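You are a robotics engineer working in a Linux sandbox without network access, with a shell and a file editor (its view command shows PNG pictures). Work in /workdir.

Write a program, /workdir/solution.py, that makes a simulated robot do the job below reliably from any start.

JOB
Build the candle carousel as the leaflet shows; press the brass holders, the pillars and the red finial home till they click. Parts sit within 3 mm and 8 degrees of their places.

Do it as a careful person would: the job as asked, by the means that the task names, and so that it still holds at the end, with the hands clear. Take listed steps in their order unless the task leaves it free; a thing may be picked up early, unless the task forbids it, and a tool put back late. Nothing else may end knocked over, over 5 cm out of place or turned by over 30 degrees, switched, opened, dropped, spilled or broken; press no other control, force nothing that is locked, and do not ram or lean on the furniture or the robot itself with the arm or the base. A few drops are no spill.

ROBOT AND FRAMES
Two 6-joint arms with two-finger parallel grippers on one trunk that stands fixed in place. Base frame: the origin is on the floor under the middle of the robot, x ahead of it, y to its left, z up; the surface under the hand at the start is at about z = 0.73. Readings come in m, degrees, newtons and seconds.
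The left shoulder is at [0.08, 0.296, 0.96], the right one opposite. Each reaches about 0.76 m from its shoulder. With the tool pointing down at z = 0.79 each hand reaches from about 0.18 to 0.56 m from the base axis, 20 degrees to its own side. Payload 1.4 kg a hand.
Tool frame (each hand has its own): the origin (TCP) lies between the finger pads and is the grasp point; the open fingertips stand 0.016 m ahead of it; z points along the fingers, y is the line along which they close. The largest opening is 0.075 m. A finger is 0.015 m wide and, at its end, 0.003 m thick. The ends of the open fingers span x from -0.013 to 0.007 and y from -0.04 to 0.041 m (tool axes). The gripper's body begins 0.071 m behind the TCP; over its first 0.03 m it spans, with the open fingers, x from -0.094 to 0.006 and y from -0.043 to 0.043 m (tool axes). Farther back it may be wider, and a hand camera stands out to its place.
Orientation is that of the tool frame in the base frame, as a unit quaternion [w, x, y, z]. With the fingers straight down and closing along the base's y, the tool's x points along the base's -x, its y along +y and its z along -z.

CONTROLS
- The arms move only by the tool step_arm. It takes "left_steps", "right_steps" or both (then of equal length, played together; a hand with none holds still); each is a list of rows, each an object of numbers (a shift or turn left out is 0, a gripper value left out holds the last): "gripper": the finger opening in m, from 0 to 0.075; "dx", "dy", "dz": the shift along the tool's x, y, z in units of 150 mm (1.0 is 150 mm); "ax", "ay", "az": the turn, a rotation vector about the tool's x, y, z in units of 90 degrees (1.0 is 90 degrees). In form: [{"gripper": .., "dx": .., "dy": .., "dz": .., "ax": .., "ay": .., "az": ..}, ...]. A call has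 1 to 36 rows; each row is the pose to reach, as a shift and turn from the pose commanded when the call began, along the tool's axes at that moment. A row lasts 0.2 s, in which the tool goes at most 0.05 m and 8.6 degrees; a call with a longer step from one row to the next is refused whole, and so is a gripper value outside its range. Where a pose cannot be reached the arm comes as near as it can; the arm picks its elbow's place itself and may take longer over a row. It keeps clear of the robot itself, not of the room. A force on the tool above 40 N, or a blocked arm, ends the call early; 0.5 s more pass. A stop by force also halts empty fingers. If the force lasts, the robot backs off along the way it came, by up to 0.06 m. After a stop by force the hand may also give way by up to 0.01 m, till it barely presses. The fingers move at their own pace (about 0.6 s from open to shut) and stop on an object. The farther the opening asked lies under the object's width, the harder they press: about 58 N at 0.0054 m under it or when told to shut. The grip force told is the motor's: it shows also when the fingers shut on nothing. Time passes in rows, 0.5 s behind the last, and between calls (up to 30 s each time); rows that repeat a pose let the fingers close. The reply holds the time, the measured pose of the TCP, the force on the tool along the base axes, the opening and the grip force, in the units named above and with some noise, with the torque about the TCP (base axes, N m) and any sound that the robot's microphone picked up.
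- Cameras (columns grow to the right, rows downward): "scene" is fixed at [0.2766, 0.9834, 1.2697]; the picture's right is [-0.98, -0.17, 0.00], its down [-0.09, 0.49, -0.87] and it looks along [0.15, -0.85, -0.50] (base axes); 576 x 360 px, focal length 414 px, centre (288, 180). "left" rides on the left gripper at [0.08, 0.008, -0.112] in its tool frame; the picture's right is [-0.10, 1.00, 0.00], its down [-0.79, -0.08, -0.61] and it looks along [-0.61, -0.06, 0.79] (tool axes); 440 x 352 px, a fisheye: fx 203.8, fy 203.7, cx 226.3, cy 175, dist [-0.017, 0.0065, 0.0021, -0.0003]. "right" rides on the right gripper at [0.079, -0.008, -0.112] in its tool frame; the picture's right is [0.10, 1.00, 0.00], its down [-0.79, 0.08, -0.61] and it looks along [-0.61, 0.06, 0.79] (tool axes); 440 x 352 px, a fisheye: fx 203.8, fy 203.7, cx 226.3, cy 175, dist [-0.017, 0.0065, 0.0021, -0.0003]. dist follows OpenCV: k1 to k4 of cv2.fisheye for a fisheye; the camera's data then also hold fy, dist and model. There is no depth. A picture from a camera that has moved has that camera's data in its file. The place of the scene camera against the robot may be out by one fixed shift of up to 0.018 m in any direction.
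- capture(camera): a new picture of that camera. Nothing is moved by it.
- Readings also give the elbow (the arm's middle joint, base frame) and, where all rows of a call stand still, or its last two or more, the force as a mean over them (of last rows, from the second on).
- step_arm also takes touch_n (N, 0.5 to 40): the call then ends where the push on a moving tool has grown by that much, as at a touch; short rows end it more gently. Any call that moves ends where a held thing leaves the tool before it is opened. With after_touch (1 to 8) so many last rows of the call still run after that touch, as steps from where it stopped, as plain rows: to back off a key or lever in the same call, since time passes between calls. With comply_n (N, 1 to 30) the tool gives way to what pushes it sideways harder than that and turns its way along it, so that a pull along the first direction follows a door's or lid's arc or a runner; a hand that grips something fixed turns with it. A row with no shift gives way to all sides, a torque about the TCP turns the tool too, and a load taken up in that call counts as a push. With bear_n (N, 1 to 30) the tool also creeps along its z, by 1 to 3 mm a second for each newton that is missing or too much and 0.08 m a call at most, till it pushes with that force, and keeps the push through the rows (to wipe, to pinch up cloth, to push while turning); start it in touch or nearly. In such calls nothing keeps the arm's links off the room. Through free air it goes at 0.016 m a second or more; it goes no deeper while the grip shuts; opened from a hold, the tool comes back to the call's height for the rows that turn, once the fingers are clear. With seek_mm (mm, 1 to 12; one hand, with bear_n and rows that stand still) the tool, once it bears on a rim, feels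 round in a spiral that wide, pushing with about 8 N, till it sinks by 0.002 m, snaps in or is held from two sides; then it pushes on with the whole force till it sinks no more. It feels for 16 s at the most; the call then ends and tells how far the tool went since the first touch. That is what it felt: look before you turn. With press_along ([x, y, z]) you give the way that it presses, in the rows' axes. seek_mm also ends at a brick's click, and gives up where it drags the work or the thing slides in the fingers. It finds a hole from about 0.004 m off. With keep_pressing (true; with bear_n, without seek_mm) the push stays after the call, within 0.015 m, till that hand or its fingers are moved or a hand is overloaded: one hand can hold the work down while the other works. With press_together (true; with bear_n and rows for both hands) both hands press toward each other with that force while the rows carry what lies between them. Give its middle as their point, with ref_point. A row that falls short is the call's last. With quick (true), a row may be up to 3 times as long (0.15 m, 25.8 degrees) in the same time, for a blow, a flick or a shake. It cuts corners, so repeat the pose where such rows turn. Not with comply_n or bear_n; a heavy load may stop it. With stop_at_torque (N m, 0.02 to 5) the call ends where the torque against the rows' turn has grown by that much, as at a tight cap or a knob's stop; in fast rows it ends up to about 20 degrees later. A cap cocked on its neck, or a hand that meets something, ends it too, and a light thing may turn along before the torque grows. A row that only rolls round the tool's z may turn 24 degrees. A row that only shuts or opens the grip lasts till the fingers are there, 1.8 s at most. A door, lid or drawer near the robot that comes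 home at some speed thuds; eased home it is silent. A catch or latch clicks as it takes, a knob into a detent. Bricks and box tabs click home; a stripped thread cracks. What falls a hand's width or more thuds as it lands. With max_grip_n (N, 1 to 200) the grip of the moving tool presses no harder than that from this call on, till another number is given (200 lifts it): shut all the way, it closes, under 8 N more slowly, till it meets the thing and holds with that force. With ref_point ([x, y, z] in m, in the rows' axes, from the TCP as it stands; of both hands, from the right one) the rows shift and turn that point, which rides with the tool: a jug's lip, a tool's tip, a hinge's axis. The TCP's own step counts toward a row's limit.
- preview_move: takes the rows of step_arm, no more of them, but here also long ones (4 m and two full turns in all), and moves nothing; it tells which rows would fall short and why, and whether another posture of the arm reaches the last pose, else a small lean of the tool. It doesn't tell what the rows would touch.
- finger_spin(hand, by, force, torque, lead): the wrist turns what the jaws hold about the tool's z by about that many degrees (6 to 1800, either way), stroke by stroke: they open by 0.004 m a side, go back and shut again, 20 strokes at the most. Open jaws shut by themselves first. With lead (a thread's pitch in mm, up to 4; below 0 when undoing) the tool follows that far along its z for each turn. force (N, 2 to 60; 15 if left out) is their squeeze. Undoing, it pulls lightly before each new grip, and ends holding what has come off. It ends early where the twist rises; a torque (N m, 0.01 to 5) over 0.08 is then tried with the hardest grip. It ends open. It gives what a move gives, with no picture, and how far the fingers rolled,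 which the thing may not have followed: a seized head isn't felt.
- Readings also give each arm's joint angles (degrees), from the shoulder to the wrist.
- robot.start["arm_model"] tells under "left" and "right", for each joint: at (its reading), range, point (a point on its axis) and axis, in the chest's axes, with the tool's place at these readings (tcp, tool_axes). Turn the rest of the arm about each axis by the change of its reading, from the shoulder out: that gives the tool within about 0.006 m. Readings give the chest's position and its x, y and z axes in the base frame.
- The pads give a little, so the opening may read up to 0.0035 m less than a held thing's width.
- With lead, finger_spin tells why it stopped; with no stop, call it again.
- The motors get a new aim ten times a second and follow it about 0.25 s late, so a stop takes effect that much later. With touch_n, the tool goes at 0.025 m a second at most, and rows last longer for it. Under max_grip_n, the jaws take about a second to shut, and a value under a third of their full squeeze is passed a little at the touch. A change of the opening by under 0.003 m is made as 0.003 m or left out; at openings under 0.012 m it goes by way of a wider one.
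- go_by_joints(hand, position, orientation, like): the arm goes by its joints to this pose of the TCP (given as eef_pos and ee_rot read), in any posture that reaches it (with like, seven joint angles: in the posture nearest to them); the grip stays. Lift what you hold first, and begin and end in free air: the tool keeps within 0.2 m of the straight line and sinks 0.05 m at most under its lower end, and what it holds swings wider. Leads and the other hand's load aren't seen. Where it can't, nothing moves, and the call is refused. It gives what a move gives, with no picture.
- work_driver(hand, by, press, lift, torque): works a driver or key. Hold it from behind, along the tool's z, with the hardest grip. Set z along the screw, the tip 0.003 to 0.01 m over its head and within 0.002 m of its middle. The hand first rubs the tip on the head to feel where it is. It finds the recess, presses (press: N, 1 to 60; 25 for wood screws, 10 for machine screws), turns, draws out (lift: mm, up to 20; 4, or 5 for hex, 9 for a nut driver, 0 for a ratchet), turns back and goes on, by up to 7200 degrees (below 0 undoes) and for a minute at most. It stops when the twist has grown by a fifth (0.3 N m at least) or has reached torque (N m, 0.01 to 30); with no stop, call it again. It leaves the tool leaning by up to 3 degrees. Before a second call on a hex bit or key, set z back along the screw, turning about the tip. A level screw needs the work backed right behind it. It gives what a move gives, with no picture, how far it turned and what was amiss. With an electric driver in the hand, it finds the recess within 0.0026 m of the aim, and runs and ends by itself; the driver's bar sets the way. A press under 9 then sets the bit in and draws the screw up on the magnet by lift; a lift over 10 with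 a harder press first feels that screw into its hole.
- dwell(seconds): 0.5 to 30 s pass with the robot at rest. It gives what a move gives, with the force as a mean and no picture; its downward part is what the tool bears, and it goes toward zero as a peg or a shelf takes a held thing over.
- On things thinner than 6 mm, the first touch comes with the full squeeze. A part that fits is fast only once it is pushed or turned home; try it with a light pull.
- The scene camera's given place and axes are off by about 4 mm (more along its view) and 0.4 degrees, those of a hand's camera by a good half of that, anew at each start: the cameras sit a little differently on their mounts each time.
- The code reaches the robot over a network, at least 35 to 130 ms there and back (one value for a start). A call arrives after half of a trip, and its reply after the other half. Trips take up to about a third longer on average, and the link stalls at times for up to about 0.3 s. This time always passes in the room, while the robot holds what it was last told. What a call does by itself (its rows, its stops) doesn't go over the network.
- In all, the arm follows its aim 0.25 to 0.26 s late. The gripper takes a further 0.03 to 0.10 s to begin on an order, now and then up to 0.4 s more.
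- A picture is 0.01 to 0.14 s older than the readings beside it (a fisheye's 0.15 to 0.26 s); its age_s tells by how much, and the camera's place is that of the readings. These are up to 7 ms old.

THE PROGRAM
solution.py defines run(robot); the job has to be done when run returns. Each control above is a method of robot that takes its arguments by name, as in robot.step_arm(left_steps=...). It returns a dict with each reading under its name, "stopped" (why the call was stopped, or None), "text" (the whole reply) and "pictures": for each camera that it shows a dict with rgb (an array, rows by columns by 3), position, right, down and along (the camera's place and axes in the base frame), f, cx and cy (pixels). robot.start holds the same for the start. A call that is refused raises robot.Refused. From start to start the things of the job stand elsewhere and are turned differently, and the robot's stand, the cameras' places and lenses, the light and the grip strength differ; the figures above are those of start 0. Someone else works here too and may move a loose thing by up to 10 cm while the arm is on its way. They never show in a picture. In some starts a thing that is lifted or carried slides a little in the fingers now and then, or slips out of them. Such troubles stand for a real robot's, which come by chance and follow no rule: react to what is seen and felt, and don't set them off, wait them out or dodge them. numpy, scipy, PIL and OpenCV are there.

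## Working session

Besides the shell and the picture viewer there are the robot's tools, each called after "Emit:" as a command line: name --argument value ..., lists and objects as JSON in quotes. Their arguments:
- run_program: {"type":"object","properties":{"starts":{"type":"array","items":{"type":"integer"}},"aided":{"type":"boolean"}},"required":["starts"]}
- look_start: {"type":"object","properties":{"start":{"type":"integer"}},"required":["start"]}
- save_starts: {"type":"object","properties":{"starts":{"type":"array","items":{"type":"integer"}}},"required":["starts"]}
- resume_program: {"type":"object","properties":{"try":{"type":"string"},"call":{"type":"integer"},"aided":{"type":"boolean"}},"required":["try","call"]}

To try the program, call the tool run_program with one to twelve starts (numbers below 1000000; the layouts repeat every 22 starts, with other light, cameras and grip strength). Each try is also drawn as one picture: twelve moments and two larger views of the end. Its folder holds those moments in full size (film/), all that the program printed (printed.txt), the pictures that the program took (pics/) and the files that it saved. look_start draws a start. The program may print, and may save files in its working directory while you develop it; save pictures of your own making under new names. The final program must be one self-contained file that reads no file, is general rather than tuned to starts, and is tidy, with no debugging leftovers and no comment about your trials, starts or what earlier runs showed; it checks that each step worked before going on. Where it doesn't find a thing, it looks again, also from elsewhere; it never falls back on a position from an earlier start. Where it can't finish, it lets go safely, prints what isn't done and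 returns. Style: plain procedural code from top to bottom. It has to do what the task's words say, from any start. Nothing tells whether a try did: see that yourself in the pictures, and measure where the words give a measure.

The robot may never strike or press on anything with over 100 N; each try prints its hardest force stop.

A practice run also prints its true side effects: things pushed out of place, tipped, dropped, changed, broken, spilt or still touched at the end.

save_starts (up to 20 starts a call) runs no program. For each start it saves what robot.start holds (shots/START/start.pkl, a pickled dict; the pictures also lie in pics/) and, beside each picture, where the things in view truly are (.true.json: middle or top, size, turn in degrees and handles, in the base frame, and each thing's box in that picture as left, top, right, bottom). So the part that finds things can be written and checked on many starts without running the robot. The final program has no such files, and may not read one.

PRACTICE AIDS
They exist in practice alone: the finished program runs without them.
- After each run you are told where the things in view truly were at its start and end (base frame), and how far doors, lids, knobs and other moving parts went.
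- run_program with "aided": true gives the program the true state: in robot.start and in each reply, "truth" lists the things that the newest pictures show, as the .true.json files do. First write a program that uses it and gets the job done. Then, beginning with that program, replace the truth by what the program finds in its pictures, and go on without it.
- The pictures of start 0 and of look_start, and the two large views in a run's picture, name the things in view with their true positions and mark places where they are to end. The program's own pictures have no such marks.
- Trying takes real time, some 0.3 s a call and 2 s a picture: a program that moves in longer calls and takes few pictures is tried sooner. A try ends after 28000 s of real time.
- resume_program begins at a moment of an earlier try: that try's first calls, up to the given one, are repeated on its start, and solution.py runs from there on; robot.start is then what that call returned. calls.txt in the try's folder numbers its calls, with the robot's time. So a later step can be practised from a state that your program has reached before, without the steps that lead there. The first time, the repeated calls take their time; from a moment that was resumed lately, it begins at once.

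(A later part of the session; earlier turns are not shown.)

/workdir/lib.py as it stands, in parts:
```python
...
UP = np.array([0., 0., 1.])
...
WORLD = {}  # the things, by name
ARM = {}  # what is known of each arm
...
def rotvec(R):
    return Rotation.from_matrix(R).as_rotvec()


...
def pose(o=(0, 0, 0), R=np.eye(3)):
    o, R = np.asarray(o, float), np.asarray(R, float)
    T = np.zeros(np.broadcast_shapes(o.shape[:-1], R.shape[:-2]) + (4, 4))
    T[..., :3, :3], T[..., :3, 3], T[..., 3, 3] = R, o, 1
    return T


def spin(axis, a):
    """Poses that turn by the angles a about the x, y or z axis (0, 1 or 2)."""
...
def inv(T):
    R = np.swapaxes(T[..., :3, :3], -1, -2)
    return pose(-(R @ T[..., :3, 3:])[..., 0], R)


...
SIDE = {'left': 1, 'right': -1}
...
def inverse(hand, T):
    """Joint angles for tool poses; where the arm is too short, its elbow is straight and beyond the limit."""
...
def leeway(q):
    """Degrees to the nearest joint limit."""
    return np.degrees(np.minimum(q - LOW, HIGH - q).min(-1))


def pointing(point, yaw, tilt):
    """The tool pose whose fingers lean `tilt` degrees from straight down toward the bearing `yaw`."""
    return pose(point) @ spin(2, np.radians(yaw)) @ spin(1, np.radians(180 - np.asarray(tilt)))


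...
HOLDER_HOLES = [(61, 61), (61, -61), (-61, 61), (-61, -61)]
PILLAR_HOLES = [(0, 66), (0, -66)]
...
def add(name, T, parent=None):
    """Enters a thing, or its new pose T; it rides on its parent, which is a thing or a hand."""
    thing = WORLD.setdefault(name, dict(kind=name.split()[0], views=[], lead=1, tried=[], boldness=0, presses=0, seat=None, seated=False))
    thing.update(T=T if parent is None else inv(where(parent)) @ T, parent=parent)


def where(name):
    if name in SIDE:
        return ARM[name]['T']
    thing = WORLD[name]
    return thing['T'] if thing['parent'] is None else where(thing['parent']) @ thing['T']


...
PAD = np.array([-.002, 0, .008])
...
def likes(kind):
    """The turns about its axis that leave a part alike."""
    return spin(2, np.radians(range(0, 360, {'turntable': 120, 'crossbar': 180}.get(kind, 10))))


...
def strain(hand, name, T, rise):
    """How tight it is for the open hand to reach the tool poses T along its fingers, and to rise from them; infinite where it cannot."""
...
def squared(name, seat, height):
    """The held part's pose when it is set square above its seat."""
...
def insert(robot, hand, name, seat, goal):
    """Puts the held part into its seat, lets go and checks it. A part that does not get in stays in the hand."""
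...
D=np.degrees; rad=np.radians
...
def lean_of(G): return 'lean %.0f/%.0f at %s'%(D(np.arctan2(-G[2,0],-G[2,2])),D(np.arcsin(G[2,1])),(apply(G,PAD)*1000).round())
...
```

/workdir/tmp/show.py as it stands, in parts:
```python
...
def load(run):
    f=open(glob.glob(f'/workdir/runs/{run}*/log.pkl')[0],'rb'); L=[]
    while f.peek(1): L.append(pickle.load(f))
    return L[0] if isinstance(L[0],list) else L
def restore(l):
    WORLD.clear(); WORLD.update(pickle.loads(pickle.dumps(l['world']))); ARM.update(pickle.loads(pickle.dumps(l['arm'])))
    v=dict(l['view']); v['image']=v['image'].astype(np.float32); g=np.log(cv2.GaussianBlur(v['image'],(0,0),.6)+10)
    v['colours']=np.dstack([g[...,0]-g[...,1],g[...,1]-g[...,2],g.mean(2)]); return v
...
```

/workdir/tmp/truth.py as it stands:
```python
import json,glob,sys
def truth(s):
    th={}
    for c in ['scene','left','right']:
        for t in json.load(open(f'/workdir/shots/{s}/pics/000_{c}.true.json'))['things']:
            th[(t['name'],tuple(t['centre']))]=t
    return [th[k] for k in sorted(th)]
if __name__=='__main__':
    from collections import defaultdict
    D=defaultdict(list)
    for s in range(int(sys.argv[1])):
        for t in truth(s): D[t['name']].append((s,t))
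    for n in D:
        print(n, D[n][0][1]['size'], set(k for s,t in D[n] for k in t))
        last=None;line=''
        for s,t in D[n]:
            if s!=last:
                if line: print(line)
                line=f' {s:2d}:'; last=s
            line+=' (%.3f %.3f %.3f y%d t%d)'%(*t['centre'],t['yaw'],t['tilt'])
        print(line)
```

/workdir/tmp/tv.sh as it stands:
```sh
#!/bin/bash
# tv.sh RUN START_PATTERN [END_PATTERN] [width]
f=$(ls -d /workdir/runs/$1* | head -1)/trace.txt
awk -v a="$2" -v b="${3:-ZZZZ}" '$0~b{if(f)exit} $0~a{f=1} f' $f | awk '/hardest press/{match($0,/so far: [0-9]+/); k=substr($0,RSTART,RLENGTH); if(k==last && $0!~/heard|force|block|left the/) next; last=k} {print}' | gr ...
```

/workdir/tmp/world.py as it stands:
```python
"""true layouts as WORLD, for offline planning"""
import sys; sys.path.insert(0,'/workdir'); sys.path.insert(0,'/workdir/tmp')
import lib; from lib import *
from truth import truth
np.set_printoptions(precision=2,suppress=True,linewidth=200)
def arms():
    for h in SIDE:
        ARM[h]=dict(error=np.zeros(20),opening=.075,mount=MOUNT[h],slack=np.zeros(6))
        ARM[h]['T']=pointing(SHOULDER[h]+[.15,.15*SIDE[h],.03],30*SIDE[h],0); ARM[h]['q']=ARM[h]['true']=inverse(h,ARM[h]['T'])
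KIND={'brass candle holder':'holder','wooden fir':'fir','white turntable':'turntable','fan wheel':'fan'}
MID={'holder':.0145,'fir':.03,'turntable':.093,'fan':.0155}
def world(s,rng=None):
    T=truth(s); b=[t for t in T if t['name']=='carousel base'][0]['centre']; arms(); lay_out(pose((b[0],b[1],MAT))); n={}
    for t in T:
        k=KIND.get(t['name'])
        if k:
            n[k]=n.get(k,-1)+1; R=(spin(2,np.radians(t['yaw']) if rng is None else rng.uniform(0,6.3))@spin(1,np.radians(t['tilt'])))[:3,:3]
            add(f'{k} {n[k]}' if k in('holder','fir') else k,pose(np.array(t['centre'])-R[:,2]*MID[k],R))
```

View /workdir/tmp/a.png

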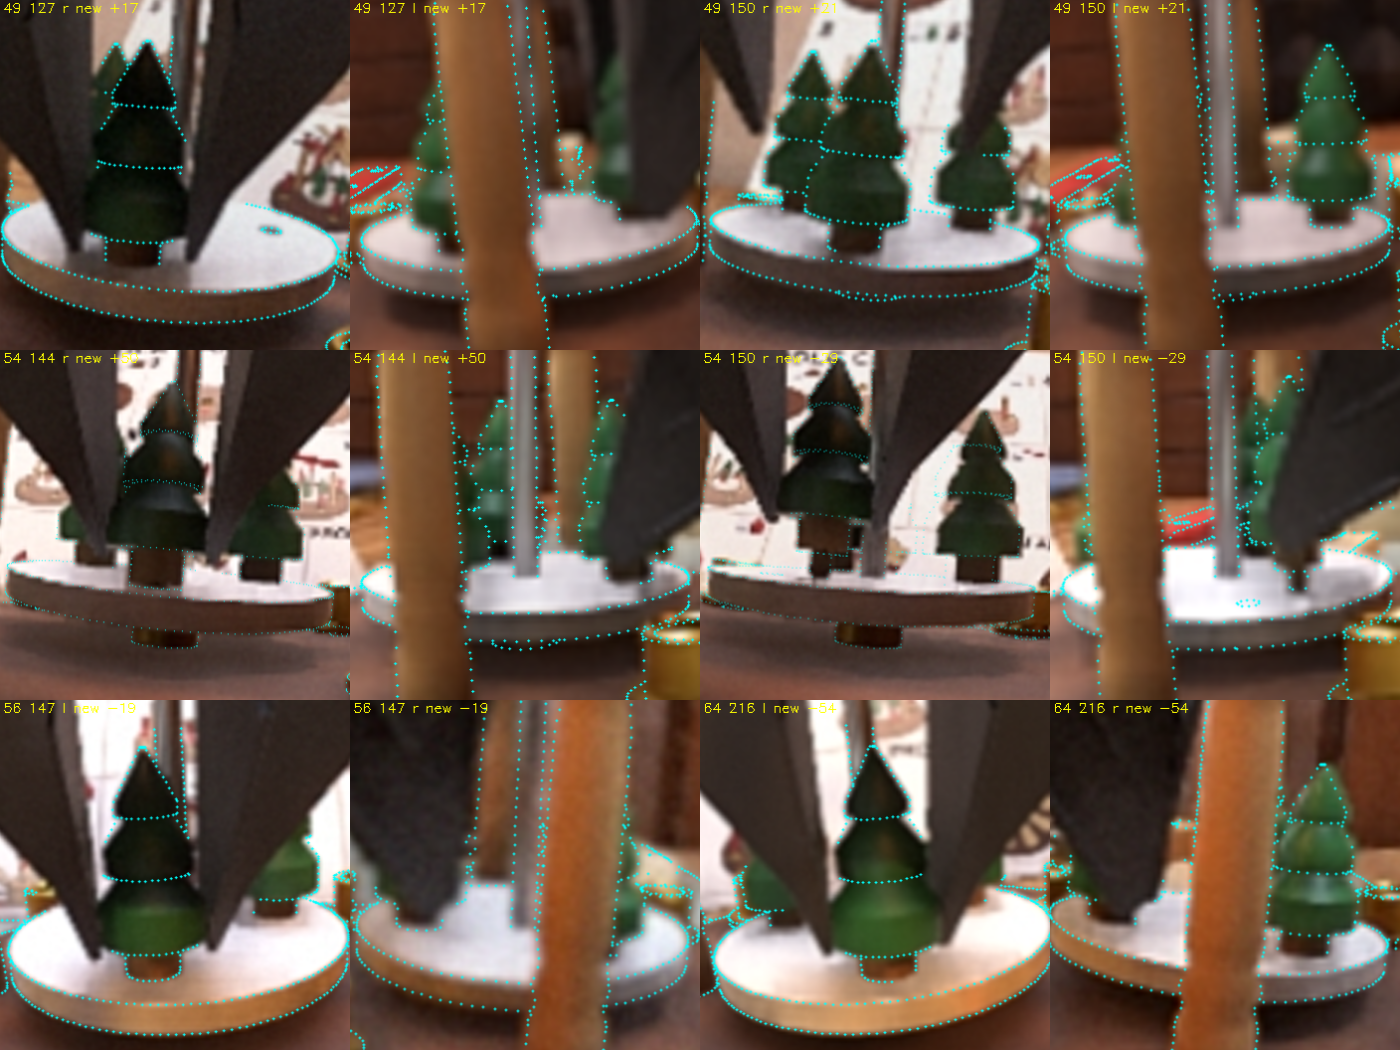

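```bash
cd /workdir && cat > tmp/t3.py <<'E'
import sys,glob; sys.path.insert(0,'/workdir/tmp')
from show import *
for r in sys.argv[1:]:
    L=load(r); print(r); last=None
    for i,l in enumerate(L):
        t=l['world'].get('crossbar')
        if t and t['parent'] in SIDE and l['tag']==t['parent']:
            restore(l); h=t['parent']; q=ARM[h]['true']; goal=squared('crossbar',('base',(0,0,135)),.02)@inv(t['T']); B=inv(where('base'))@where('crossbar')
            print(i,h[0],lean_of(inv(t['T'])),'open %.1f'%(ARM[h]['opening']*1000),'q',D(q).round(),'goal leeway %.0f q3 %.0f'%(leeway(inverse(h,goal)),D(inverse(h,goal)[2])),'z %.0f'%(B[2,3]*1000-135),'rpy',D(rotvec(B[:3,:3]))[[1,0,2]].round(1))
E
python tmp/t3.py 029_start64 029_start48 029_start54 | cut -c1-170
```

```text
029_start64
282 r lean 23/-14 at [ -0. -72.   4.] open 24.7 q [  6.  58.  62.  42. -23. -87.] goal leeway 26 q3 56 z -87 rpy [-3.4  1.8 11.4]
283 r lean 23/-16 at [ -0. -72.   4.] open 24.7 q [ 40.  50.  40.  65.  -6. -45.] goal leeway 30 q3 60 z 71 rpy [ 2.6 -0.6  0.1]
285 r lean 21/-9 at [ -0. -72.   7.] open 23.1 q [ 39.  50.  44.  60.  -5. -46.] goal leeway 11 q3 41 z 55 rpy [-6.4  0.8  0.1]
287 r lean 21/-3 at [ -0. -72.   8.] open 23.1 q [ 38.  60.  30.  70.  -9. -46.] goal leeway -16 q3 14 z 21 rpy [-5.7 -0.4  0.6]
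289 r lean 17/-1 at [ -0. -72.   8.] open 23.1 q [ 39.  60.  34.  67.  -8. -45.] goal leeway -16 q3 14 z 6 rpy [-7.6  2.2  0.4]
291 r lean 17/0 at [ -0. -72.   8.] open 23.1 q [ 39.  60.  35.  67.  -8. -45.] goal leeway -16 q3 14 z 6 rpy [-8.2  2.3  0.4]
293 r lean 17/0 at [ -0. -72.   8.] open 23.1 q [ 39.  58.  37.  65.  -8. -45.] goal leeway -16 q3 14 z 5 rpy [-8.6  2.4  0.4]
295 r lean 17/0 at [ -0. -72.   8.] open 23.1 q [ 39.  59.  36.  66.  -8. -45.] goal leeway -16 q3 14 z 5 rpy [-8.5  2.5  0.5]
029_start48
219 r lean 33/-0 at [ -0. -68.   5.] open 23.4 q [  9.  51.  74.  48. -32. -75.] goal leeway 32 q3 62 z -92 rpy [ 1.1 -0.2 -0.4]
220 r lean 33/1 at [ -0. -68.   4.] open 23.4 q [ 43.  46.  49.  62. -22. -40.] goal leeway 30 q3 60 z 59 rpy [ 0.1 -1.   1.1]
222 r lean 33/1 at [ -0. -68.   4.] open 23.4 q [ 41.  46.  50.  61. -23. -40.] goal leeway 31 q3 61 z 55 rpy [ 0.5 -0.5 -0.3]
224 r lean 33/-3 at [  0. -69.   5.] open 23.4 q [ 41.  47.  58.  51. -23. -40.] goal leeway 36 q3 66 z 17 rpy [ 3.8  0.1 -0.2]
226 r lean 33/-3 at [  0. -69.   5.] open 23.4 q [ 41.  47.  58.  52. -24. -40.] goal leeway 36 q3 66 z 17 rpy [4.2 0.5 0.1]
228 r lean 31/-3 at [  0. -69.   5.] open 23.4 q [ 41.  47.  58.  51. -24. -40.] goal leeway 35 q3 65 z 17 rpy [4.9 1.8 0.2]
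230 r lean 32/-6 at [  1. -70.   5.] open 23.4 q [ 43.  46.  60.  50. -19. -40.] goal leeway 39 q3 69 z 17 rpy [ 3.8 -0.6 -0. ]
232 r lean 31/-7 at [  1. -71.   6.] open 23.4 q [ 43.  45.  60.  50. -19. -40.] goal leeway 40 q3 70 z 17 rpy [ 4.8 -0.4 -0.3]
234 r lean 29/-8 at [  1. -71.   6.] open 23.4 q [ 43.  46.  60.  50. -19. -40.] goal leeway 38 q3 68 z 16 rpy [ 5.7  1.7 -0.2]
236 r lean 28/-2 at [  0. -69.   5.] open 23.4 q [ 44.  41.  68.  43. -14. -41.] goal leeway 27 q3 57 z 18 rpy [-6.6  1.2 -0.6]
238 r lean 28/-0 at [  0. -69.   5.] open 23.4 q [ 45.  42.  68.  43. -15. -41.] goal leeway 24 q3 54 z 2 rpy [-6.2  0.4  0.1]
240 r lean 28/0 at [ -0. -68.   5.] open 23.4 q [ 45.  42.  68.  43. -15. -40.] goal leeway 24 q3 54 z 2 rpy [-6.6  0.2  0.3]
242 r lean 29/0 at [ -0. -68.   5.] open 23.4 q [ 45.  42.  68.  43. -15. -41.] goal leeway 24 q3 54 z 2 rpy [-6.6  0.2  0.3]
029_start54
208 r lean 17/-16 at [ -1. -24.   7.] open 24.8 q [  7.  62.  52.  47. -15. -85.] goal leeway 24 q3 54 z -88 rpy [-1.3 -0.1 -1.9]
209 r lean 17/-17 at [ -1. -24.   7.] open 24.8 q [ 37.  53.  34.  72.  -5. -59.] goal leeway 25 q3 55 z 64 rpy [ 1.5 -1.1  0.4]
211 r lean 17/-17 at [ -1. -25.   7.] open 24.8 q [ 37.  49.  45.  64.  -5. -57.] goal leeway 25 q3 55 z 50 rpy [ 1.4 -0.5 -0. ]
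213 r lean 17/-19 at [ -1. -25.   8.] open 24.8 q [ 37.  47.  56.  54.  -5. -57.] goal leeway 30 q3 60 z 18 rpy [2.6 0.4 0. ]
215 r lean 16/-19 at [ -1. -25.   8.] open 24.8 q [ 37.  47.  57.  53.  -5. -57.] goal leeway 29 q3 59 z 17 rpy [ 1.5  0.7 -0.2]
217 r lean 14/-17 at [ -1. -25.   7.] open 24.6 q [ 37.  47.  56.  53.  -4. -57.] goal leeway 22 q3 52 z 18 rpy [0.2 2.3 0.3]
219 r lean 14/-17 at [ -1. -25.   8.] open 24.6 q [ 38.  49.  50.  59.  -2. -57.] goal leeway 22 q3 52 z 28 rpy [ 0.1  0.4 -0. ]
221 r lean 11/-14 at [ -1. -24.   7.] open 24.4 q [ 38.  50.  51.  58.  -2. -57.] goal leeway 7 q3 37 z 17 rpy [-2.1  2.3  1. ]
223 r lean 8/-6 at [  0. -24.   7.] open 23.0 q [ 38.  51.  50.  59.  -1. -57.] goal leeway -16 q3 14 z 11 rpy [-10.    3.7   1.3]
225 r lean 9/-2 at [ -0. -24.   7.] open 23.0 q [ 38.  51.  52.  57.  -1. -58.] goal leeway -16 q3 14 z 10 rpy [-14.4   3.6   1.4]
227 r lean 9/-1 at [ -0. -24.   7.] open 23.0 q [ 38.  50.  53.  56.  -1. -58.] goal leeway -16 q3 14 z 11 rpy [-15.7   3.6   1.8]
229 r lean 9/-1 at [ -0. -24.   7.] open 23.2 q [ 38.  49.  55.  55.  -1. -59.] goal leeway -16 q3 14 z 10 rpy [-16.1   3.5   2.7]
237 l lean 33/2 at [-0. 27.  3.] open 23.2 q [-26.  33.  84.  33.  17.  58.] goal leeway 24 q3 54 z 10 rpy [-15.    2.9   4. ]
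238 l lean 33/1 at [-0. 26.  3.] open 23.2 q [-26.  33.  84.  33.  17.  58.] goal leeway 24 q3 54 z 10 rpy [-15.2   3.1   3.7]
240 l lean 33/1 at [-0. 26.  3.] open 23.2 q [-26.  33.  85.  32.  17.  58.] goal leeway 24 q3 54 z 10 rpy [-15.7   2.8   3.5]
242 l lean 33/2 at [ 0. 26.  3.] open 23.2 q [-26.  33.  86.  31.  17.  58.] goal leeway 25 q3 55 z 10 rpy [-15.9   2.8   3.4]
244 l lean 33/1 at [-0. 26.  3.] open 23.2 q [-26.  32.  86.  30.  17.  58.] goal leeway 24 q3 55 z 10 rpy [-16.4   2.8   3.4]
252 r lean 32/-3 at [  0. -26.   5.] open 23.2 q [ 30.  39.  77.  35. -25. -65.] goal leeway 11 q3 41 z 9 rpy [-13.9   3.3   4.3]
253 r lean 32/-1 at [  0. -26.   5.] open 23.2 q [ 30.  39.  77.  35. -25. -65.] goal leeway 5 q3 35 z 9 rpy [-15.5   3.3   4.4]
255 r lean 32/-1 at [  0. -26.   5.] open 23.2 q [ 30.  38.  78.  34. -25. -65.] goal leeway 6 q3 36 z 10 rpy [-16.    3.2   4. ]
257 r lean 33/-1 at [ -0. -26.   5.] open 23.2 q [ 30.  38.  78.  33. -25. -65.] goal leeway 6 q3 36 z 10 rpy [-16.6   3.1   3.8]
259 r lean 33/-1 at [ -0. -26.   5.] open 23.2 q [ 30.  38.  79.  32. -26. -65.] goal leeway 7 q3 37 z 10 rpy [-16.7   3.1   3.6]
267 l lean 41/-10 at [-0. 25.  4.] open 24.8 q [-21.  42.  70.  46.  34.  55.] goal leeway -4 q3 26 z 9 rpy [-10.    0.9   6.1]
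268 l lean 42/-13 at [-0. 21.  3.] open 24.8 q [-21.  42.  69.  46.  34.  55.] goal leeway -16 q3 14 z 9 rpy [-13.6   2.4   4.2]
270 l lean 43/-14 at [-0. 20.  3.] open 24.6 q [-21.  42.  71.  45.  35.  55.] goal leeway -16 q3 14 z 9 rpy [-13.9   2.9   4.1]
272 l lean 44/-14 at [-0. 20.  3.] open 24.6 q [-21.  42.  71.  44.  36.  54.] goal leeway -5 q3 25 z 9 rpy [-13.5   3.    4.1]
274 l lean 45/-13 at [-0. 20.  3.] open 24.6 q [-20.  41.  72.  43.  37.  54.] goal leeway 4 q3 34 z 9 rpy [-12.7   3.1   4. ]
282 r lean 23/-16 at [  0. -27.   3.] open 25.0 q [ 34.  32.  92.  17. -12. -65.] goal leeway 33 q3 63 z 10 rpy [-13.6   4.8   4.9]
283 r lean 24/-17 at [  1. -26.   3.] open 24.8 q [ 34.  32.  92.  17. -12. -65.] goal leeway 35 q3 65 z 10 rpy [-12.7   4.6   5.2]
285 r lean 25/-17 at [  1. -26.   3.] open 24.8 q [ 34.  32.  93.  16. -12. -65.] goal leeway 37 q3 67 z 9 rpy [-13.    3.9   4.4]
287 r lean 25/-17 at [  1. -26.   3.] open 24.8 q [ 34.  32.  93.  15. -12. -65.] goal leeway 37 q3 67 z 9 rpy [-13.4   3.9   4. ]
289 r lean 25/-17 at [  1. -26.   3.] open 24.8 q [ 34.  31.  94.  14. -12. -65.] goal leeway 38 q3 68 z 9 rpy [-13.9   3.9   3.9]
```

```bash
cd /workdir && cat > tmp/x1.py <<'E'
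from world import *
def at(p,*x): return where(p)@pose(np.array(x)/1000)
seen=set()
for s in range(22):
    world(s,np.random.default_rng(s)); key=tuple((where('kit')[:2,3]*1000).round())
    if key in seen: print(s,key); continue
    seen.add(key)
    for n in [n for n in WORLD if WORLD[n]['kind'] in('holder','fir','turntable')]: del WORLD[n]
    for i,(x,y) in enumerate(HOLDER_HOLES): add(f'holder {i}',at('base',x,y,11.5),'base'); add(f'candle {i}',at('base',x,y,24),'base')
    for i,(x,y) in enumerate(PILLAR_HOLES): add(f'pillar {i}',at('base',x,y,9),'base')
    add('turntable',at('base',0,0,6),'base')
    out=[]
    for what,P,rise in (('pick',where('crossbar'),.04),('seat',at('base',0,0,135),.072)):
        row=[]
        for roll in (0,12,22,28,36,45):
            G=np.array([pose((0,y/1000,.005))@spin(1,rad(r))@pointing(np.zeros(3),90,a)@pose(-PAD-UP*less) for y in(-68,-26,0,18,26,68) for a in range(-32,57,8) for r in {roll,-roll} for less in(0,.003)])
            c=min((strain(h,'crossbar',P@likes('crossbar')@G[:,None],rise).min(),h[0]) for h in SIDE)
            row.append('%d:%s'%(roll,'%.1f%s'%c if np.isfinite(c[0]) else '-'))
        out.append(what+' '+' '.join(row))
    print(s,key,' | '.join(out),flush=True)
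E
cd tmp && python x1.py 2>&1 | sed 's/np.float64//g'
```

```text
0 ((475.0), (170.0)) pick 0:- 12:0.2r 22:0.3r 28:0.5r 36:1.6r 45:- | seat 0:0.1r 12:0.0r 22:0.0r 28:0.0r 36:0.0r 45:0.0r
1 ((525.0), (70.0)) pick 0:- 12:- 22:0.3r 28:0.5r 36:1.6r 45:- | seat 0:0.1l 12:0.0r 22:0.0r 28:0.0r 36:0.0r 45:0.0r
2 ((525.0), (70.0))
3 ((575.0), (120.0)) pick 0:- 12:- 22:- 28:1.3r 36:1.7r 45:- | seat 0:- 12:0.1l 22:0.1l 28:0.1l 36:0.0r 45:0.0r
4 ((425.0), (170.0)) pick 0:0.1r 12:0.1r 22:0.2r 28:0.5r 36:1.6r 45:- | seat 0:0.0r 12:0.0r 22:0.0r 28:0.0r 36:0.0r 45:0.0r
5 ((575.0), (20.0)) pick 0:- 12:- 22:- 28:1.0r 36:1.6r 45:- | seat 0:- 12:0.1l 22:0.0l 28:0.0l 36:0.0r 45:0.0r
6 ((475.0), (70.0)) pick 0:- 12:0.1r 22:0.3r 28:0.5r 36:1.6r 45:- | seat 0:0.0r 12:0.0r 22:0.0r 28:0.0r 36:0.0r 45:0.0l
7 ((425.0), (70.0)) pick 0:0.1r 12:0.1r 22:0.2r 28:0.5r 36:1.6r 45:- | seat 0:0.0r 12:0.0r 22:0.0r 28:0.0r 36:0.0r 45:0.0l
8 ((575.0), (70.0)) pick 0:- 12:- 22:- 28:1.0r 36:1.6r 45:- | seat 0:- 12:0.1l 22:0.0l 28:0.0r 36:0.0r 45:0.0r
9 ((475.0), (170.0))
10 ((525.0), (20.0)) pick 0:- 12:- 22:0.3r 28:0.5r 36:1.6r 45:- | seat 0:0.1l 12:0.0l 22:0.0r 28:0.0r 36:0.0r 45:0.0r
11 ((425.0), (170.0))
12 ((525.0), (170.0)) pick 0:- 12:- 22:0.4r 28:0.6r 36:1.6r 45:- | seat 0:0.2l 12:0.1l 22:0.1r 28:0.0r 36:0.0l 45:0.0r
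13 ((525.0), (70.0))
14 ((525.0), (20.0))
15 ((525.0), (120.0)) pick 0:- 12:- 22:0.3r 28:0.5r 36:1.6r 45:- | seat 0:0.1l 12:0.1r 22:0.0r 28:0.0r 36:0.0r 45:0.0r
16 ((475.0), (170.0))
17 ((525.0), (120.0))
18 ((525.0), (120.0))
19 ((575.0), (20.0))
20 ((525.0), (70.0))
21 ((475.0), (70.0))
```

```bash
cd /workdir && tmp/tv.sh 029_start53 "CROSSBAR" "FAN" 150 | head -16; tmp/tv.sh 029_start49 "CROSSBAR" "FAN" 150 | head -16;  tmp/tv.sh 029_start60 "HOLDER" "FAN" 140 | grep -v "examine\|measure\|aimed\|pushed" | head -60
```

```text
1566/235 CROSSBAR crossbar [ 0 0 135] cost 1.5
1566/235 plan crossbar [ 118. -240. 12.] t0 h0 cost 1.5 right lean 40/-6 at [ -0. -69. 7.]
1583/236 examine crossbar 1 lead 0.87 t0:0.65+0.44
1589/237 at crossbar share 0.61 cover -0.14 [ 0.1 0.7 -0.2 0.1 -0.5 0. ] miss [-5.12 -2.06 -2.31]
1598/238 examine crossbar 1 lead 0.73 t15:0.77+0.18 t19:0.68+0.15 t4:0.44+0.02 t4:0.43+0.02
1598/238 held crossbar opening 23.6 share 0.43 moved [13.5 1.9 11.5 2.9 13.9 -4.6] lean 53/0 at [ 1. -70. 5.]
1598/238 carry crossbar cost 1.5 to seat
1611/240 measure 0.56 off [-5.9 0.8 74.5] tilt [ -1. -13.2] F [2. 2. 1.] TT [-0.2 -0.3]
1611/240 hold changed lean 38/2 at [ 1. -72. 2.]
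1620/240 carry crossbar cost inf to seat
1620/240 put away crossbar True
1632/240 LOST crossbar [ -6. 0. 204.] t14 h-95
1648/242 examine crossbar 2 lead 0.05 t0:0.24+-0.36
1681/246 examine crossbar 3 lead 0.03 t0:0.22+-0.39
1750/254 examine crossbar 3 lead 0.15 t0:0.15+-0.01
1750/254 examine crossbar 3 lead 0.25 t0:0.20+0.09
1432/208 CROSSBAR crossbar [ 0 0 135] cost 2.4
1432/208 plan crossbar [ 118. -240. 12.] t0 h0 cost 2.4 right lean 8/-30 at [ -3. -69. 11.]
1448/209 examine crossbar 1 lead 0.96 t0:0.72+0.48
1456/210 at crossbar share 0.65 cover 0.31 [ 0.2 0.2 -0.3 0. 0.2 0.2] miss [ 2.11 -6.16 -2.86]
1460/210 MISSED crossbar 0.0105
1461/210 LOST crossbar [ 118. -240. 12.] t0 h-3
1473/212 examine crossbar 2 lead 0.98 t0:0.64+0.68
1473/212 CROSSBAR crossbar [ 0 0 135] cost inf
1473/212 no plan crossbar [ 99. -240. 0.] t0 h129
1487/213 examine crossbar 1 lead 0.53 t1:0.35+0.36
1487/213 CROSSBAR crossbar [ 0 0 135] cost 7.0
1487/213 plan crossbar [ 116. -238. 2.] t1 h-123 cost 7.0 right lean -8/-12 at [-1. 69. 11.]
1500/214 examine crossbar 1 lead 0.66 t0:0.48+0.38
1500/214 plan crossbar [ 91. -242. 1.] t0 h-83 cost inf None 
1500/214 CROSSBAR crossbar [ 0 0 135] cost inf
1500/214 no plan crossbar [ 91. -242. 1.] t0 h-83
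 40/4 HOLDER holder 3 [61. 61. 12.] cost 0.2
 40/4 plan holder 3 [-163. -50. 0.] t0 h-138 cost 0.2 left lean 0/0 at [-0. -0. 27.]
 40/4 no way for right [ 0.26 -0.33 0.98] leeway 8 gaps [33.83 -1.95]
 40/4 no way for right [ 0.26 -0.33 0.98] leeway 8 gaps [33.83 -1.95]
 61/5 no way for right [ 0.26 -0.33 0.98] leeway 8 gaps [33.88 -1.95]
 69/5 no way for right [ 0.26 -0.33 0.98] leeway 8 gaps [33.9 -1.95]
 75/6 plan holder 3 [-163. -50. 0.] t0 h-138 cost 0.2 left lean 0/0 at [-0. 0. 27.]
 75/6 no way for right [ 0.26 -0.33 0.98] leeway 8 gaps [33.9 -1.95]
 85/6 no way for right [ 0.26 -0.33 0.98] leeway 8 gaps [33.93 -1.95]
 97/8 at holder 3 share 0.72 cover 0.32 [ 0.5 0.4 -0.3 0.6 -1.9 -0. ] miss [ 0.44 3.1 -0.6 ]
 107/9 held holder 3 opening 20.7 share 0.60 moved [-2.1 -0.1 0.8 0.3 -2.4 0.1] lean -5/1 at [-1. -1. 30.]
 107/9 no way for right [ 0.26 -0.33 0.98] leeway 8 gaps [33.95 -1.95]
 107/9 carry holder 3 cost 0.2 to seat
 140/15 no way for right [ 0.26 -0.33 0.98] leeway 8 gaps [37.32 -1.95]
 147/15 !! left None ['heard: snap'] F [-0.6 1.4 17.2]
 152/17 SEATED? holder 3 click True share 0.64 off [ 1. -1. -1.5] tilt [0.8 0.2]
 152/17 HOLDER holder 2 [ 61. -61. 12.] cost 0.4
 152/17 plan holder 2 [-138. 393. 0.] t0 h12 cost 0.4 left lean 14/-0 at [ 0. -1. 27.]
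 152/17 no way for right [ 0.26 -0.33 0.98] leeway 8 gaps [37.32 -1.95]
 162/17 no way for right [ 0.26 -0.33 0.98] leeway 8 gaps [37.32 -1.95]
 173/19 at holder 2 share 0.72 cover 0.84 [-0. -0.3 0.5 0.1 -0. -0. ] miss [ 2.54 -0.63 -1.66]
 183/20 held holder 2 opening 20.7 share 0.84 moved [-0.3 0.6 -0.9 -1.2 -0.5 0.3] lean 14/-1 at [ 0. -0. 27.]
 183/20 no way for right [ 0.26 -0.33 0.98] leeway 8 gaps [37.32 -1.95]
 183/20 carry holder 2 cost 0.3 to seat
 183/20 no way for left [0.54 0.11 0.81] leeway 25 gaps [29.95 -3.15]
 183/20 no way for right [ 0.26 -0.33 0.98] leeway 8 gaps [37.32 -1.95]
 183/20 carry holder 2 cost 0.3 to seat
 183/20 no way for left [0.54 0.11 0.81] leeway 25 gaps [29.95 -3.15]
 183/20 no way for right [ 0.26 -0.33 0.98] leeway 8 gaps [37.32 -1.95]
 183/20 carry holder 2 cost 0.3 to seat
 183/20 no way for left [0.54 0.11 0.81] leeway 25 gaps [29.95 -3.15]
 183/20 no way for right [ 0.26 -0.33 0.98] leeway 8 gaps [37.32 -1.95]
 183/20 carry holder 2 cost 0.3 to seat
 183/20 put away holder 2 True
 198/21 laid holder 2 [-138. 93. 3.] t41 h81
 198/22 HOLDER holder 2 [ 61. -61. 12.] cost 0.4
 198/22 plan holder 2 [-138. 94. 2.] t41 h82 cost 0.4 left lean 14/-0 at [-1. 0. 27.]
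 198/22 no way for right [ 0.26 -0.33 0.98] leeway 8 gaps [37.32 -1.95]
 206/22 no way for right [ 0.26 -0.33 0.98] leeway 8 gaps [37.32 -1.95]
 217/24 at holder 2 share 0.70 cover 0.61 [-0.2 0.2 -0.7 0.3 0.1 -0.2] miss [-0.75 1.76 -0.8 ]
 225/25 held holder 2 opening 20.4 share 0.76 moved [-1.1 0.3 0.6 -1. -0.1 0.4] lean 14/-1 at [-3. 0. 27.]
 225/25 no way for right [ 0.26 -0.33 0.98] leeway 8 gaps [37.32 -1.95]
 225/25 carry holder 2 cost 0.5 to seat
 225/25 no way for left [0.54 0.11 0.81] leeway 26 gaps [32.1 -0.4]
 225/25 no way for right [ 0.26 -0.33 0.98] leeway 8 gaps [37.32 -1.95]
 225/25 carry holder 2 cost 0.5 to seat
 225/25 no way for left [0.54 0.11 0.81] leeway 26 gaps [32.1 -0.4]
 225/25 no way for right [ 0.26 -0.33 0.98] leeway 8 gaps [37.32 -1.95]
 225/25 carry holder 2 cost 0.5 to seat
 225/25 no way for left [0.54 0.11 0.81] leeway 26 gaps [32.1 -0.4]
 225/25 no way for right [ 0.26 -0.33 0.98] leeway 8 gaps [37.32 -1.95]
 225/25 carry holder 2 cost 0.5 to seat
 225/25 put away holder 2 True
 225/25 no way for left [0.35 0.26 0.8 ] leeway 42 gaps [ 32.1 -62.59]
 225/25 no way for left [0.32 0.18 0.8 ] leeway 42 gaps [ 32.1 -56.31]
 225/25 no way for left [0.32 0.2 0.8 ] leeway 41 gaps [ 32.1 -46.69]
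 242/26 laid holder 2 [-63. 356. 3.] t14 h170
 242/27 HOLDER holder 2 [ 61. -61. 12.] cost 0.5
 242/27 plan holder 2 [-67. 357. 2.] t39 h165 cost 0.5 left lean 14/-0 at [ 1. 0. 27.]
 242/27 no way for right [ 0.26 -0.33 0.98] leeway 8 gaps [37.32 -1.95]
```

```bash
cd /workdir && wc -l src/* && cat src/10_math.py src/20_model.py
```

```text
   153 src/10_math.py
   101 src/20_model.py
   308 src/30_vision.py
   162 src/40_space.py
   312 src/50_arm.py
    39 src/60_watch.py
   111 src/70_find.py
   254 src/72_seek.py
   133 src/80_plan.py
   403 src/85_handle.py
    58 src/87_turn.py
   115 src/90_run.py
  2149 total
"""Builds the candle carousel from its kit with two soft arms and their hand cameras.

Every picture is matched against a model of the kit, which tells where the camera, and so the hand, truly is.
Parts are found by colour and measured by their edges. Lengths are in metres unless a table says mm.
"""
import functools
import itertools

import cv2
import numpy as np
from scipy.linalg import block_diag
from scipy.spatial.transform import Rotation

# ---------------------------------------------------------------- poses

UP = np.array([0., 0., 1.])
RNG = np.random.default_rng(0)
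WORLD = {}  # the things, by name
ARM = {}  # what is known of each arm
SOUNDS = []  # what the microphone picked up


def norm(v):
    return np.linalg.norm(v, axis=-1)


def unit(v):
    return v / (norm(v)[..., None] + 1e-12)


def turn(v):
    return Rotation.from_rotvec(v).as_matrix()


def rotvec(R):
    return Rotation.from_matrix(R).as_rotvec()


def angle(a, b):
    return np.degrees(np.arccos(np.clip(np.sum(unit(a) * unit(b), -1), -1, 1)))


def pose(o=(0, 0, 0), R=np.eye(3)):
    o, R = np.asarray(o, float), np.asarray(R, float)
    T = np.zeros(np.broadcast_shapes(o.shape[:-1], R.shape[:-2]) + (4, 4))
    T[..., :3, :3], T[..., :3, 3], T[..., 3, 3] = R, o, 1
    return T


def spin(axis, a):
    """Poses that turn by the angles a about the x, y or z axis (0, 1 or 2)."""
    a = np.asarray(a, float)
    i, j = (axis + 1) % 3, (axis + 2) % 3
    T = pose(np.zeros(a.shape + (3,)))
    T[..., i, i] = T[..., j, j] = np.cos(a)
    T[..., j, i], T[..., i, j] = np.sin(a), -np.sin(a)
    return T


def inv(T):
    R = np.swapaxes(T[..., :3, :3], -1, -2)
    return pose(-(R @ T[..., :3, 3:])[..., 0], R)


def apply(T, X):
    return np.asarray(X, float) @ np.swapaxes(T[..., :3, :3], -1, -2) + (T[..., None, :3, 3] if T.ndim > 2 else T[:3, 3])


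def moved(T, x):
    """T shifted by x[:3] and turned by x[3:] about its own origin, in world axes."""
    return pose(T[:3, 3] + x[:3], turn(x[3:]) @ T[:3, :3])


def change(T0, T1):
    return np.r_[T1[:3, 3] - T0[:3, 3], rotvec(T1[:3, :3] @ T0[:3, :3].T)]


def aligned(a, b):
    """The smallest turn that takes the direction a to b."""
    return turn(unit(np.cross(a, b) + 1e-9) * np.radians(angle(a, b)))


def spread(shift, rotation):
    """A pose covariance from standard deviations in mm and degrees."""
    return np.diag(np.r_[np.broadcast_to(shift, 3) / 1000, np.radians(np.broadcast_to(rotation, 3))] ** 2)


# ---------------------------------------------------------------- arm kinematics

SIDE = {'left': 1, 'right': -1}
OTHER = {'left': 'right', 'right': 'left'}
SHOULDER = {hand: np.array([.06, .3 * side, .96]) for hand, side in SIDE.items()}
LOW = np.radians([-120, -80, 30, -85, -84, -114])
HIGH = np.radians([120, 112, 165, 85, 84, 114])
LINKS = [(0, 0, 0), (.02, 0, 0), (0, 0, .264), (-.06, 0, .245), (0, 0, .074), (0, 0, 0)]
AXES = [2, 1, 1, 1, 0, 2]
TCP = np.array([.044, 0, .1663])


def shoulder(hand):
    return SHOULDER[hand] + ARM[hand]['error'][6:9]


def chain(hand, q):
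    """The frames of the six joints and of the tool."""
    T, frames = pose(shoulder(hand)), []
    for j in range(6):
        T = T @ pose(LINKS[j]) @ spin(AXES[j], q[..., j])
        frames.append(T)
    return frames + [T @ pose(TCP)]


def forward(hand, q):
    return chain(hand, q)[-1]


def jacobian(hand, q, point):
    frames = chain(hand, q)
    axes = np.array([T[:3, a] for T, a in zip(frames, AXES)])
    return np.vstack([np.cross(axes, point - np.array([T[:3, 3] for T in frames[:6]])).T, axes.T])


def inverse(hand, T):
    """Joint angles for tool poses; where the arm is too short, its elbow is straight and beyond the limit."""
    w = T[..., :3, 3] - T[..., :3, :3] @ TCP - shoulder(hand)
    q1 = np.arctan2(w[..., 1], w[..., 0])
    M = spin(2, -q1) @ T
    pitch = np.arctan2(-M[..., 2, 2], M[..., 0, 2]) + np.pi / 2
    x = np.hypot(w[..., 0], w[..., 1]) - .02 - .074 * np.sin(pitch)
    z = w[..., 2] - .074 * np.cos(pitch)
    upper, lower = .264, np.hypot(.06, .245)
    c = (x * x + z * z - upper ** 2 - lower ** 2) / (2 * upper * lower)
    bend = np.arccos(np.clip(c, -1, 1))
    q2 = np.arctan2(x, z) - np.arctan2(lower * np.sin(bend), upper + lower * np.cos(bend))
    q3 = bend + np.arctan2(.06, .245)
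    q5 = np.arcsin(np.clip(-M[..., 1, 2], -1, 1))
    return np.stack([q1, q2, q3, pitch - q2 - q3, q5, np.arctan2(M[..., 1, 0], M[..., 1, 1])], -1)


def leeway(q):
    """Degrees to the nearest joint limit."""
    return np.degrees(np.minimum(q - LOW, HIGH - q).min(-1))


def pointing(point, yaw, tilt):
    """The tool pose whose fingers lean `tilt` degrees from straight down toward the bearing `yaw`."""
    return pose(point) @ spin(2, np.radians(yaw)) @ spin(1, np.radians(180 - np.asarray(tilt)))


def bearing(hand, point):
    return np.degrees(np.arctan2(point[1] - shoulder(hand)[1], point[0] - shoulder(hand)[0]))


# ---------------------------------------------------------------- the kit (mm)

# log(red / green), log(green / blue) and log brightness of each material against the mat, and how much its hue, warmth and brightness vary
MATERIALS = {'mat': (0, 0, 0, .015, .05, .25), 'table': (.34, .26, -.3, .035, .09, .3), 'base': (.3, .06, -.3, .02, .06, .2),
             'rack': (.14, .17, .05, .022, .06, .3), 'wood': (.44, .52, -.55, .03, .09, .25), 'brass': (.3, .72, -.6, .075, .1, .42),
             'red': (1.15, .15, -.9, .1, .13, .36), 'green': (-.39, .59, -1, .09, .09, .25), 'white': (.06, -.01, .1, .022, .04, .3),
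             'steel': (.17, .06, -.3, .018, .05, .25), 'room': (.3, .2, -.9, .1, .2, .6)}


def lathe(colour, profile, at=(0, 0, 0), holes=(), role='seen'):
    """A turned body from its (radius, height) profile; holes are (x, y, z, radius), and those at z = 0 face down."""
    P = np.array(profile, float) / 1000
    solids = [(max(a[0], b[0]), a[1], b[1]) for a, b in zip(P[:-1], P[1:]) if b[1] > a[1] + .001]
    return dict(colour=colour, profile=P, T=pose(np.array(at) / 1000), holes=np.reshape(holes, (-1, 4)) / 1000, role=role, solids=solids,
                middle=UP * (P[:, 1].min() + P[:, 1].max()) / 2, reach=np.hypot(P[:, 0].max(), np.ptp(P[:, 1]) / 2))


def block(colour, size, at=(0, 0, 0), holes=(), role='seen'):
    """A box that stands on the point `at`."""
    size = np.array(size) / 1000
    return dict(colour=colour, size=size, T=pose(np.array(at) / 1000), holes=np.reshape(holes, (-1, 4)) / 1000, role=role,
                middle=UP * size[2] / 2, reach=norm(size) / 2)


def plate(colour, half, T):
    """A flat convex blade from the corners on its y > 0 side."""
    corners = np.array([(x, -y, 0) for x, y in half] + [(x, y, 0) for x, y in half[::-1]]) / 1000
    return dict(colour=colour, corners=corners, T=T, holes=(), role='thin', middle=corners.mean(0), reach=norm(corners - corners.mean(0)).max())


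def disc(radius, low, high):
    return [(0, low), (radius, low), (radius, high), (0, high)]


MAT = .742
TABLE = .73
HOLDER_HOLES = [(61, 61), (61, -61), (-61, 61), (-61, -61)]
PILLAR_HOLES = [(0, 66), (0, -66)]
FIR_HOLES = [(31 * np.cos(a), 31 * np.sin(a)) for a in np.radians([60, 180, 300])]
SHAPES = {
    'kit': [block('mat', (340, 800, 12), (-20, 0, -12)),
            block('table', (800, 1100, 30), (165, -105, -42), role='backdrop'),
            block('room', (400, 1100, 70), (375, -105, -12), role='solid'),
            block('room', (400, 1100, 330), (405, -105, -12), role='solid'),
            block('room', (1600, 200, 1000), (-200, -685, -100), role='solid'),
            block('room', (1600, 1600, 100), (-200, 0, 620), role='solid'),
            block('rack', (30, 220, 12), (-135, 260, 0), [(0, y, 12, 4.7) for y in (-90, -30, 30, 90)]),
            block('rack', (30, 160, 12), (-70, -230, 0), [(0, y, 12, 3.25) for y in (-60, 0, 60)]),
            block('rack', (30, 220, 15), (-145, -260, 0)),
            block('rack', (30, 105, 14), (25, -197.5, 0)),
            block('rack', (60, 60, 20), (25, -330, 0), [(0, 0, 20, 4.7)]),
            block('rack', (44, 10, 12.5), (118, -195, 0)),
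            block('rack', (44, 10, 12.5), (118, -285, 0))],
    'base': [lathe('base', disc(107.6, 2.6, 20), holes=[(x, y, 20, 4.4) for x, y in HOLDER_HOLES + PILLAR_HOLES]),
             lathe('brass', disc(9.9, 20.4, 29.3), holes=[(0, 0, 29.3, 4.5)])],
    'holder': [lathe('brass', [(0, 0), (2.6, 0), (3.8, 1.7), (3.8, 10.6), (15, 10.6), (15, 13), (10.8, 13), (10.8, 28), (0, 28)], holes=[(0, 0, 28, 8)])],
    'pillar': [lathe('wood', [(0, 0), (2.3, 0), (3.9, 1.7), (3.9, 11), (9, 11), (9, 25), (7.6, 29.5), (9, 34), (7.6, 39.5), (8.5, 44), (8.5, 94),
                              (7.6, 99), (9, 104), (7.6, 109), (9, 113), (9, 126), (2.9, 126), (2.9, 136.5), (1.5, 140), (0, 140)])],
    'turntable': [lathe('white', disc(48.2, 26.6, 34), holes=[(x, y, 34, 3) for x, y in FIR_HOLES]),
                  lathe('steel', [(0, 0), (.8, 0), (3.9, 4.5), (3.9, 30), (3.5, 30), (3.5, 146), (2, 146), (2, 184.5), (1, 186), (0, 186)])],
    'fir': [lathe('green', [(0, 16), (13, 16), (13, 25), (8.3, 32), (10.5, 32), (10.5, 37), (6, 45), (7.3, 45), (7.3, 47.5), (.6, 60), (0, 60)]),
            lathe('wood', [(0, 0), (1.2, 0), (2.5, 1.5), (2.5, 7), (6.5, 7), (6.5, 16), (0, 16)])],
    'candle': [lathe('red', [(0, 0), (7, 0), (7, 57.7), (1.8, 65), (0, 65)])],
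    'crossbar': [block('red', (24, 160, 10.3), holes=[(0, -66, 10.3, 3.1), (0, 0, 10.3, 4.1), (0, 66, 10.3, 3.1)])],
    'fan': [lathe('wood', disc(15, 0, 31), holes=[(0, 0, 31, 2.45), (0, 0, 0, 2.45)]), lathe('rack', disc(93, 4, 14.5), role='solid')]
    + [plate('rack', [(14, 4.6), (81.1, 17.1), (93, 10.2)], spin(2, a) @ pose(UP * .011) @ spin(0, .422)) for a in np.radians(range(0, 360, 36))],
    'finial': [lathe('red', [(0, 0), (9.8, 0), (9.8, 13), (5.1, 19.2), (.7, 30), (0, 30)], holes=[(0, 0, 0, 2.3)])],
}


def add(name, T, parent=None):
    """Enters a thing, or its new pose T; it rides on its parent, which is a thing or a hand."""
    thing = WORLD.setdefault(name, dict(kind=name.split()[0], views=[], lead=1, tried=[], boldness=0, presses=0, seat=None, seated=False))
    thing.update(T=T if parent is None else inv(where(parent)) @ T, parent=parent)


def where(name):
    if name in SIDE:
        return ARM[name]['T']
    thing = WORLD[name]
    return thing['T'] if thing['parent'] is None else where(thing['parent']) @ thing['T']


def put(name, T):
    add(name, T, WORLD[name]['parent'])


def family(name):
    """The thing and all that it rides on."""
    return [name] + (family(WORLD[name]['parent']) if name in WORLD and WORLD[name]['parent'] else [])


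def bodies(roles, without=()):
    found = []
    for name, thing in WORLD.items():
        T, names = where(name), family(name)
        if not set(names) & set(without):
            found += [dict(b, T=T @ b['T'], names=names) for b in SHAPES[thing['kind']] if b['role'] in roles]
    return found
```

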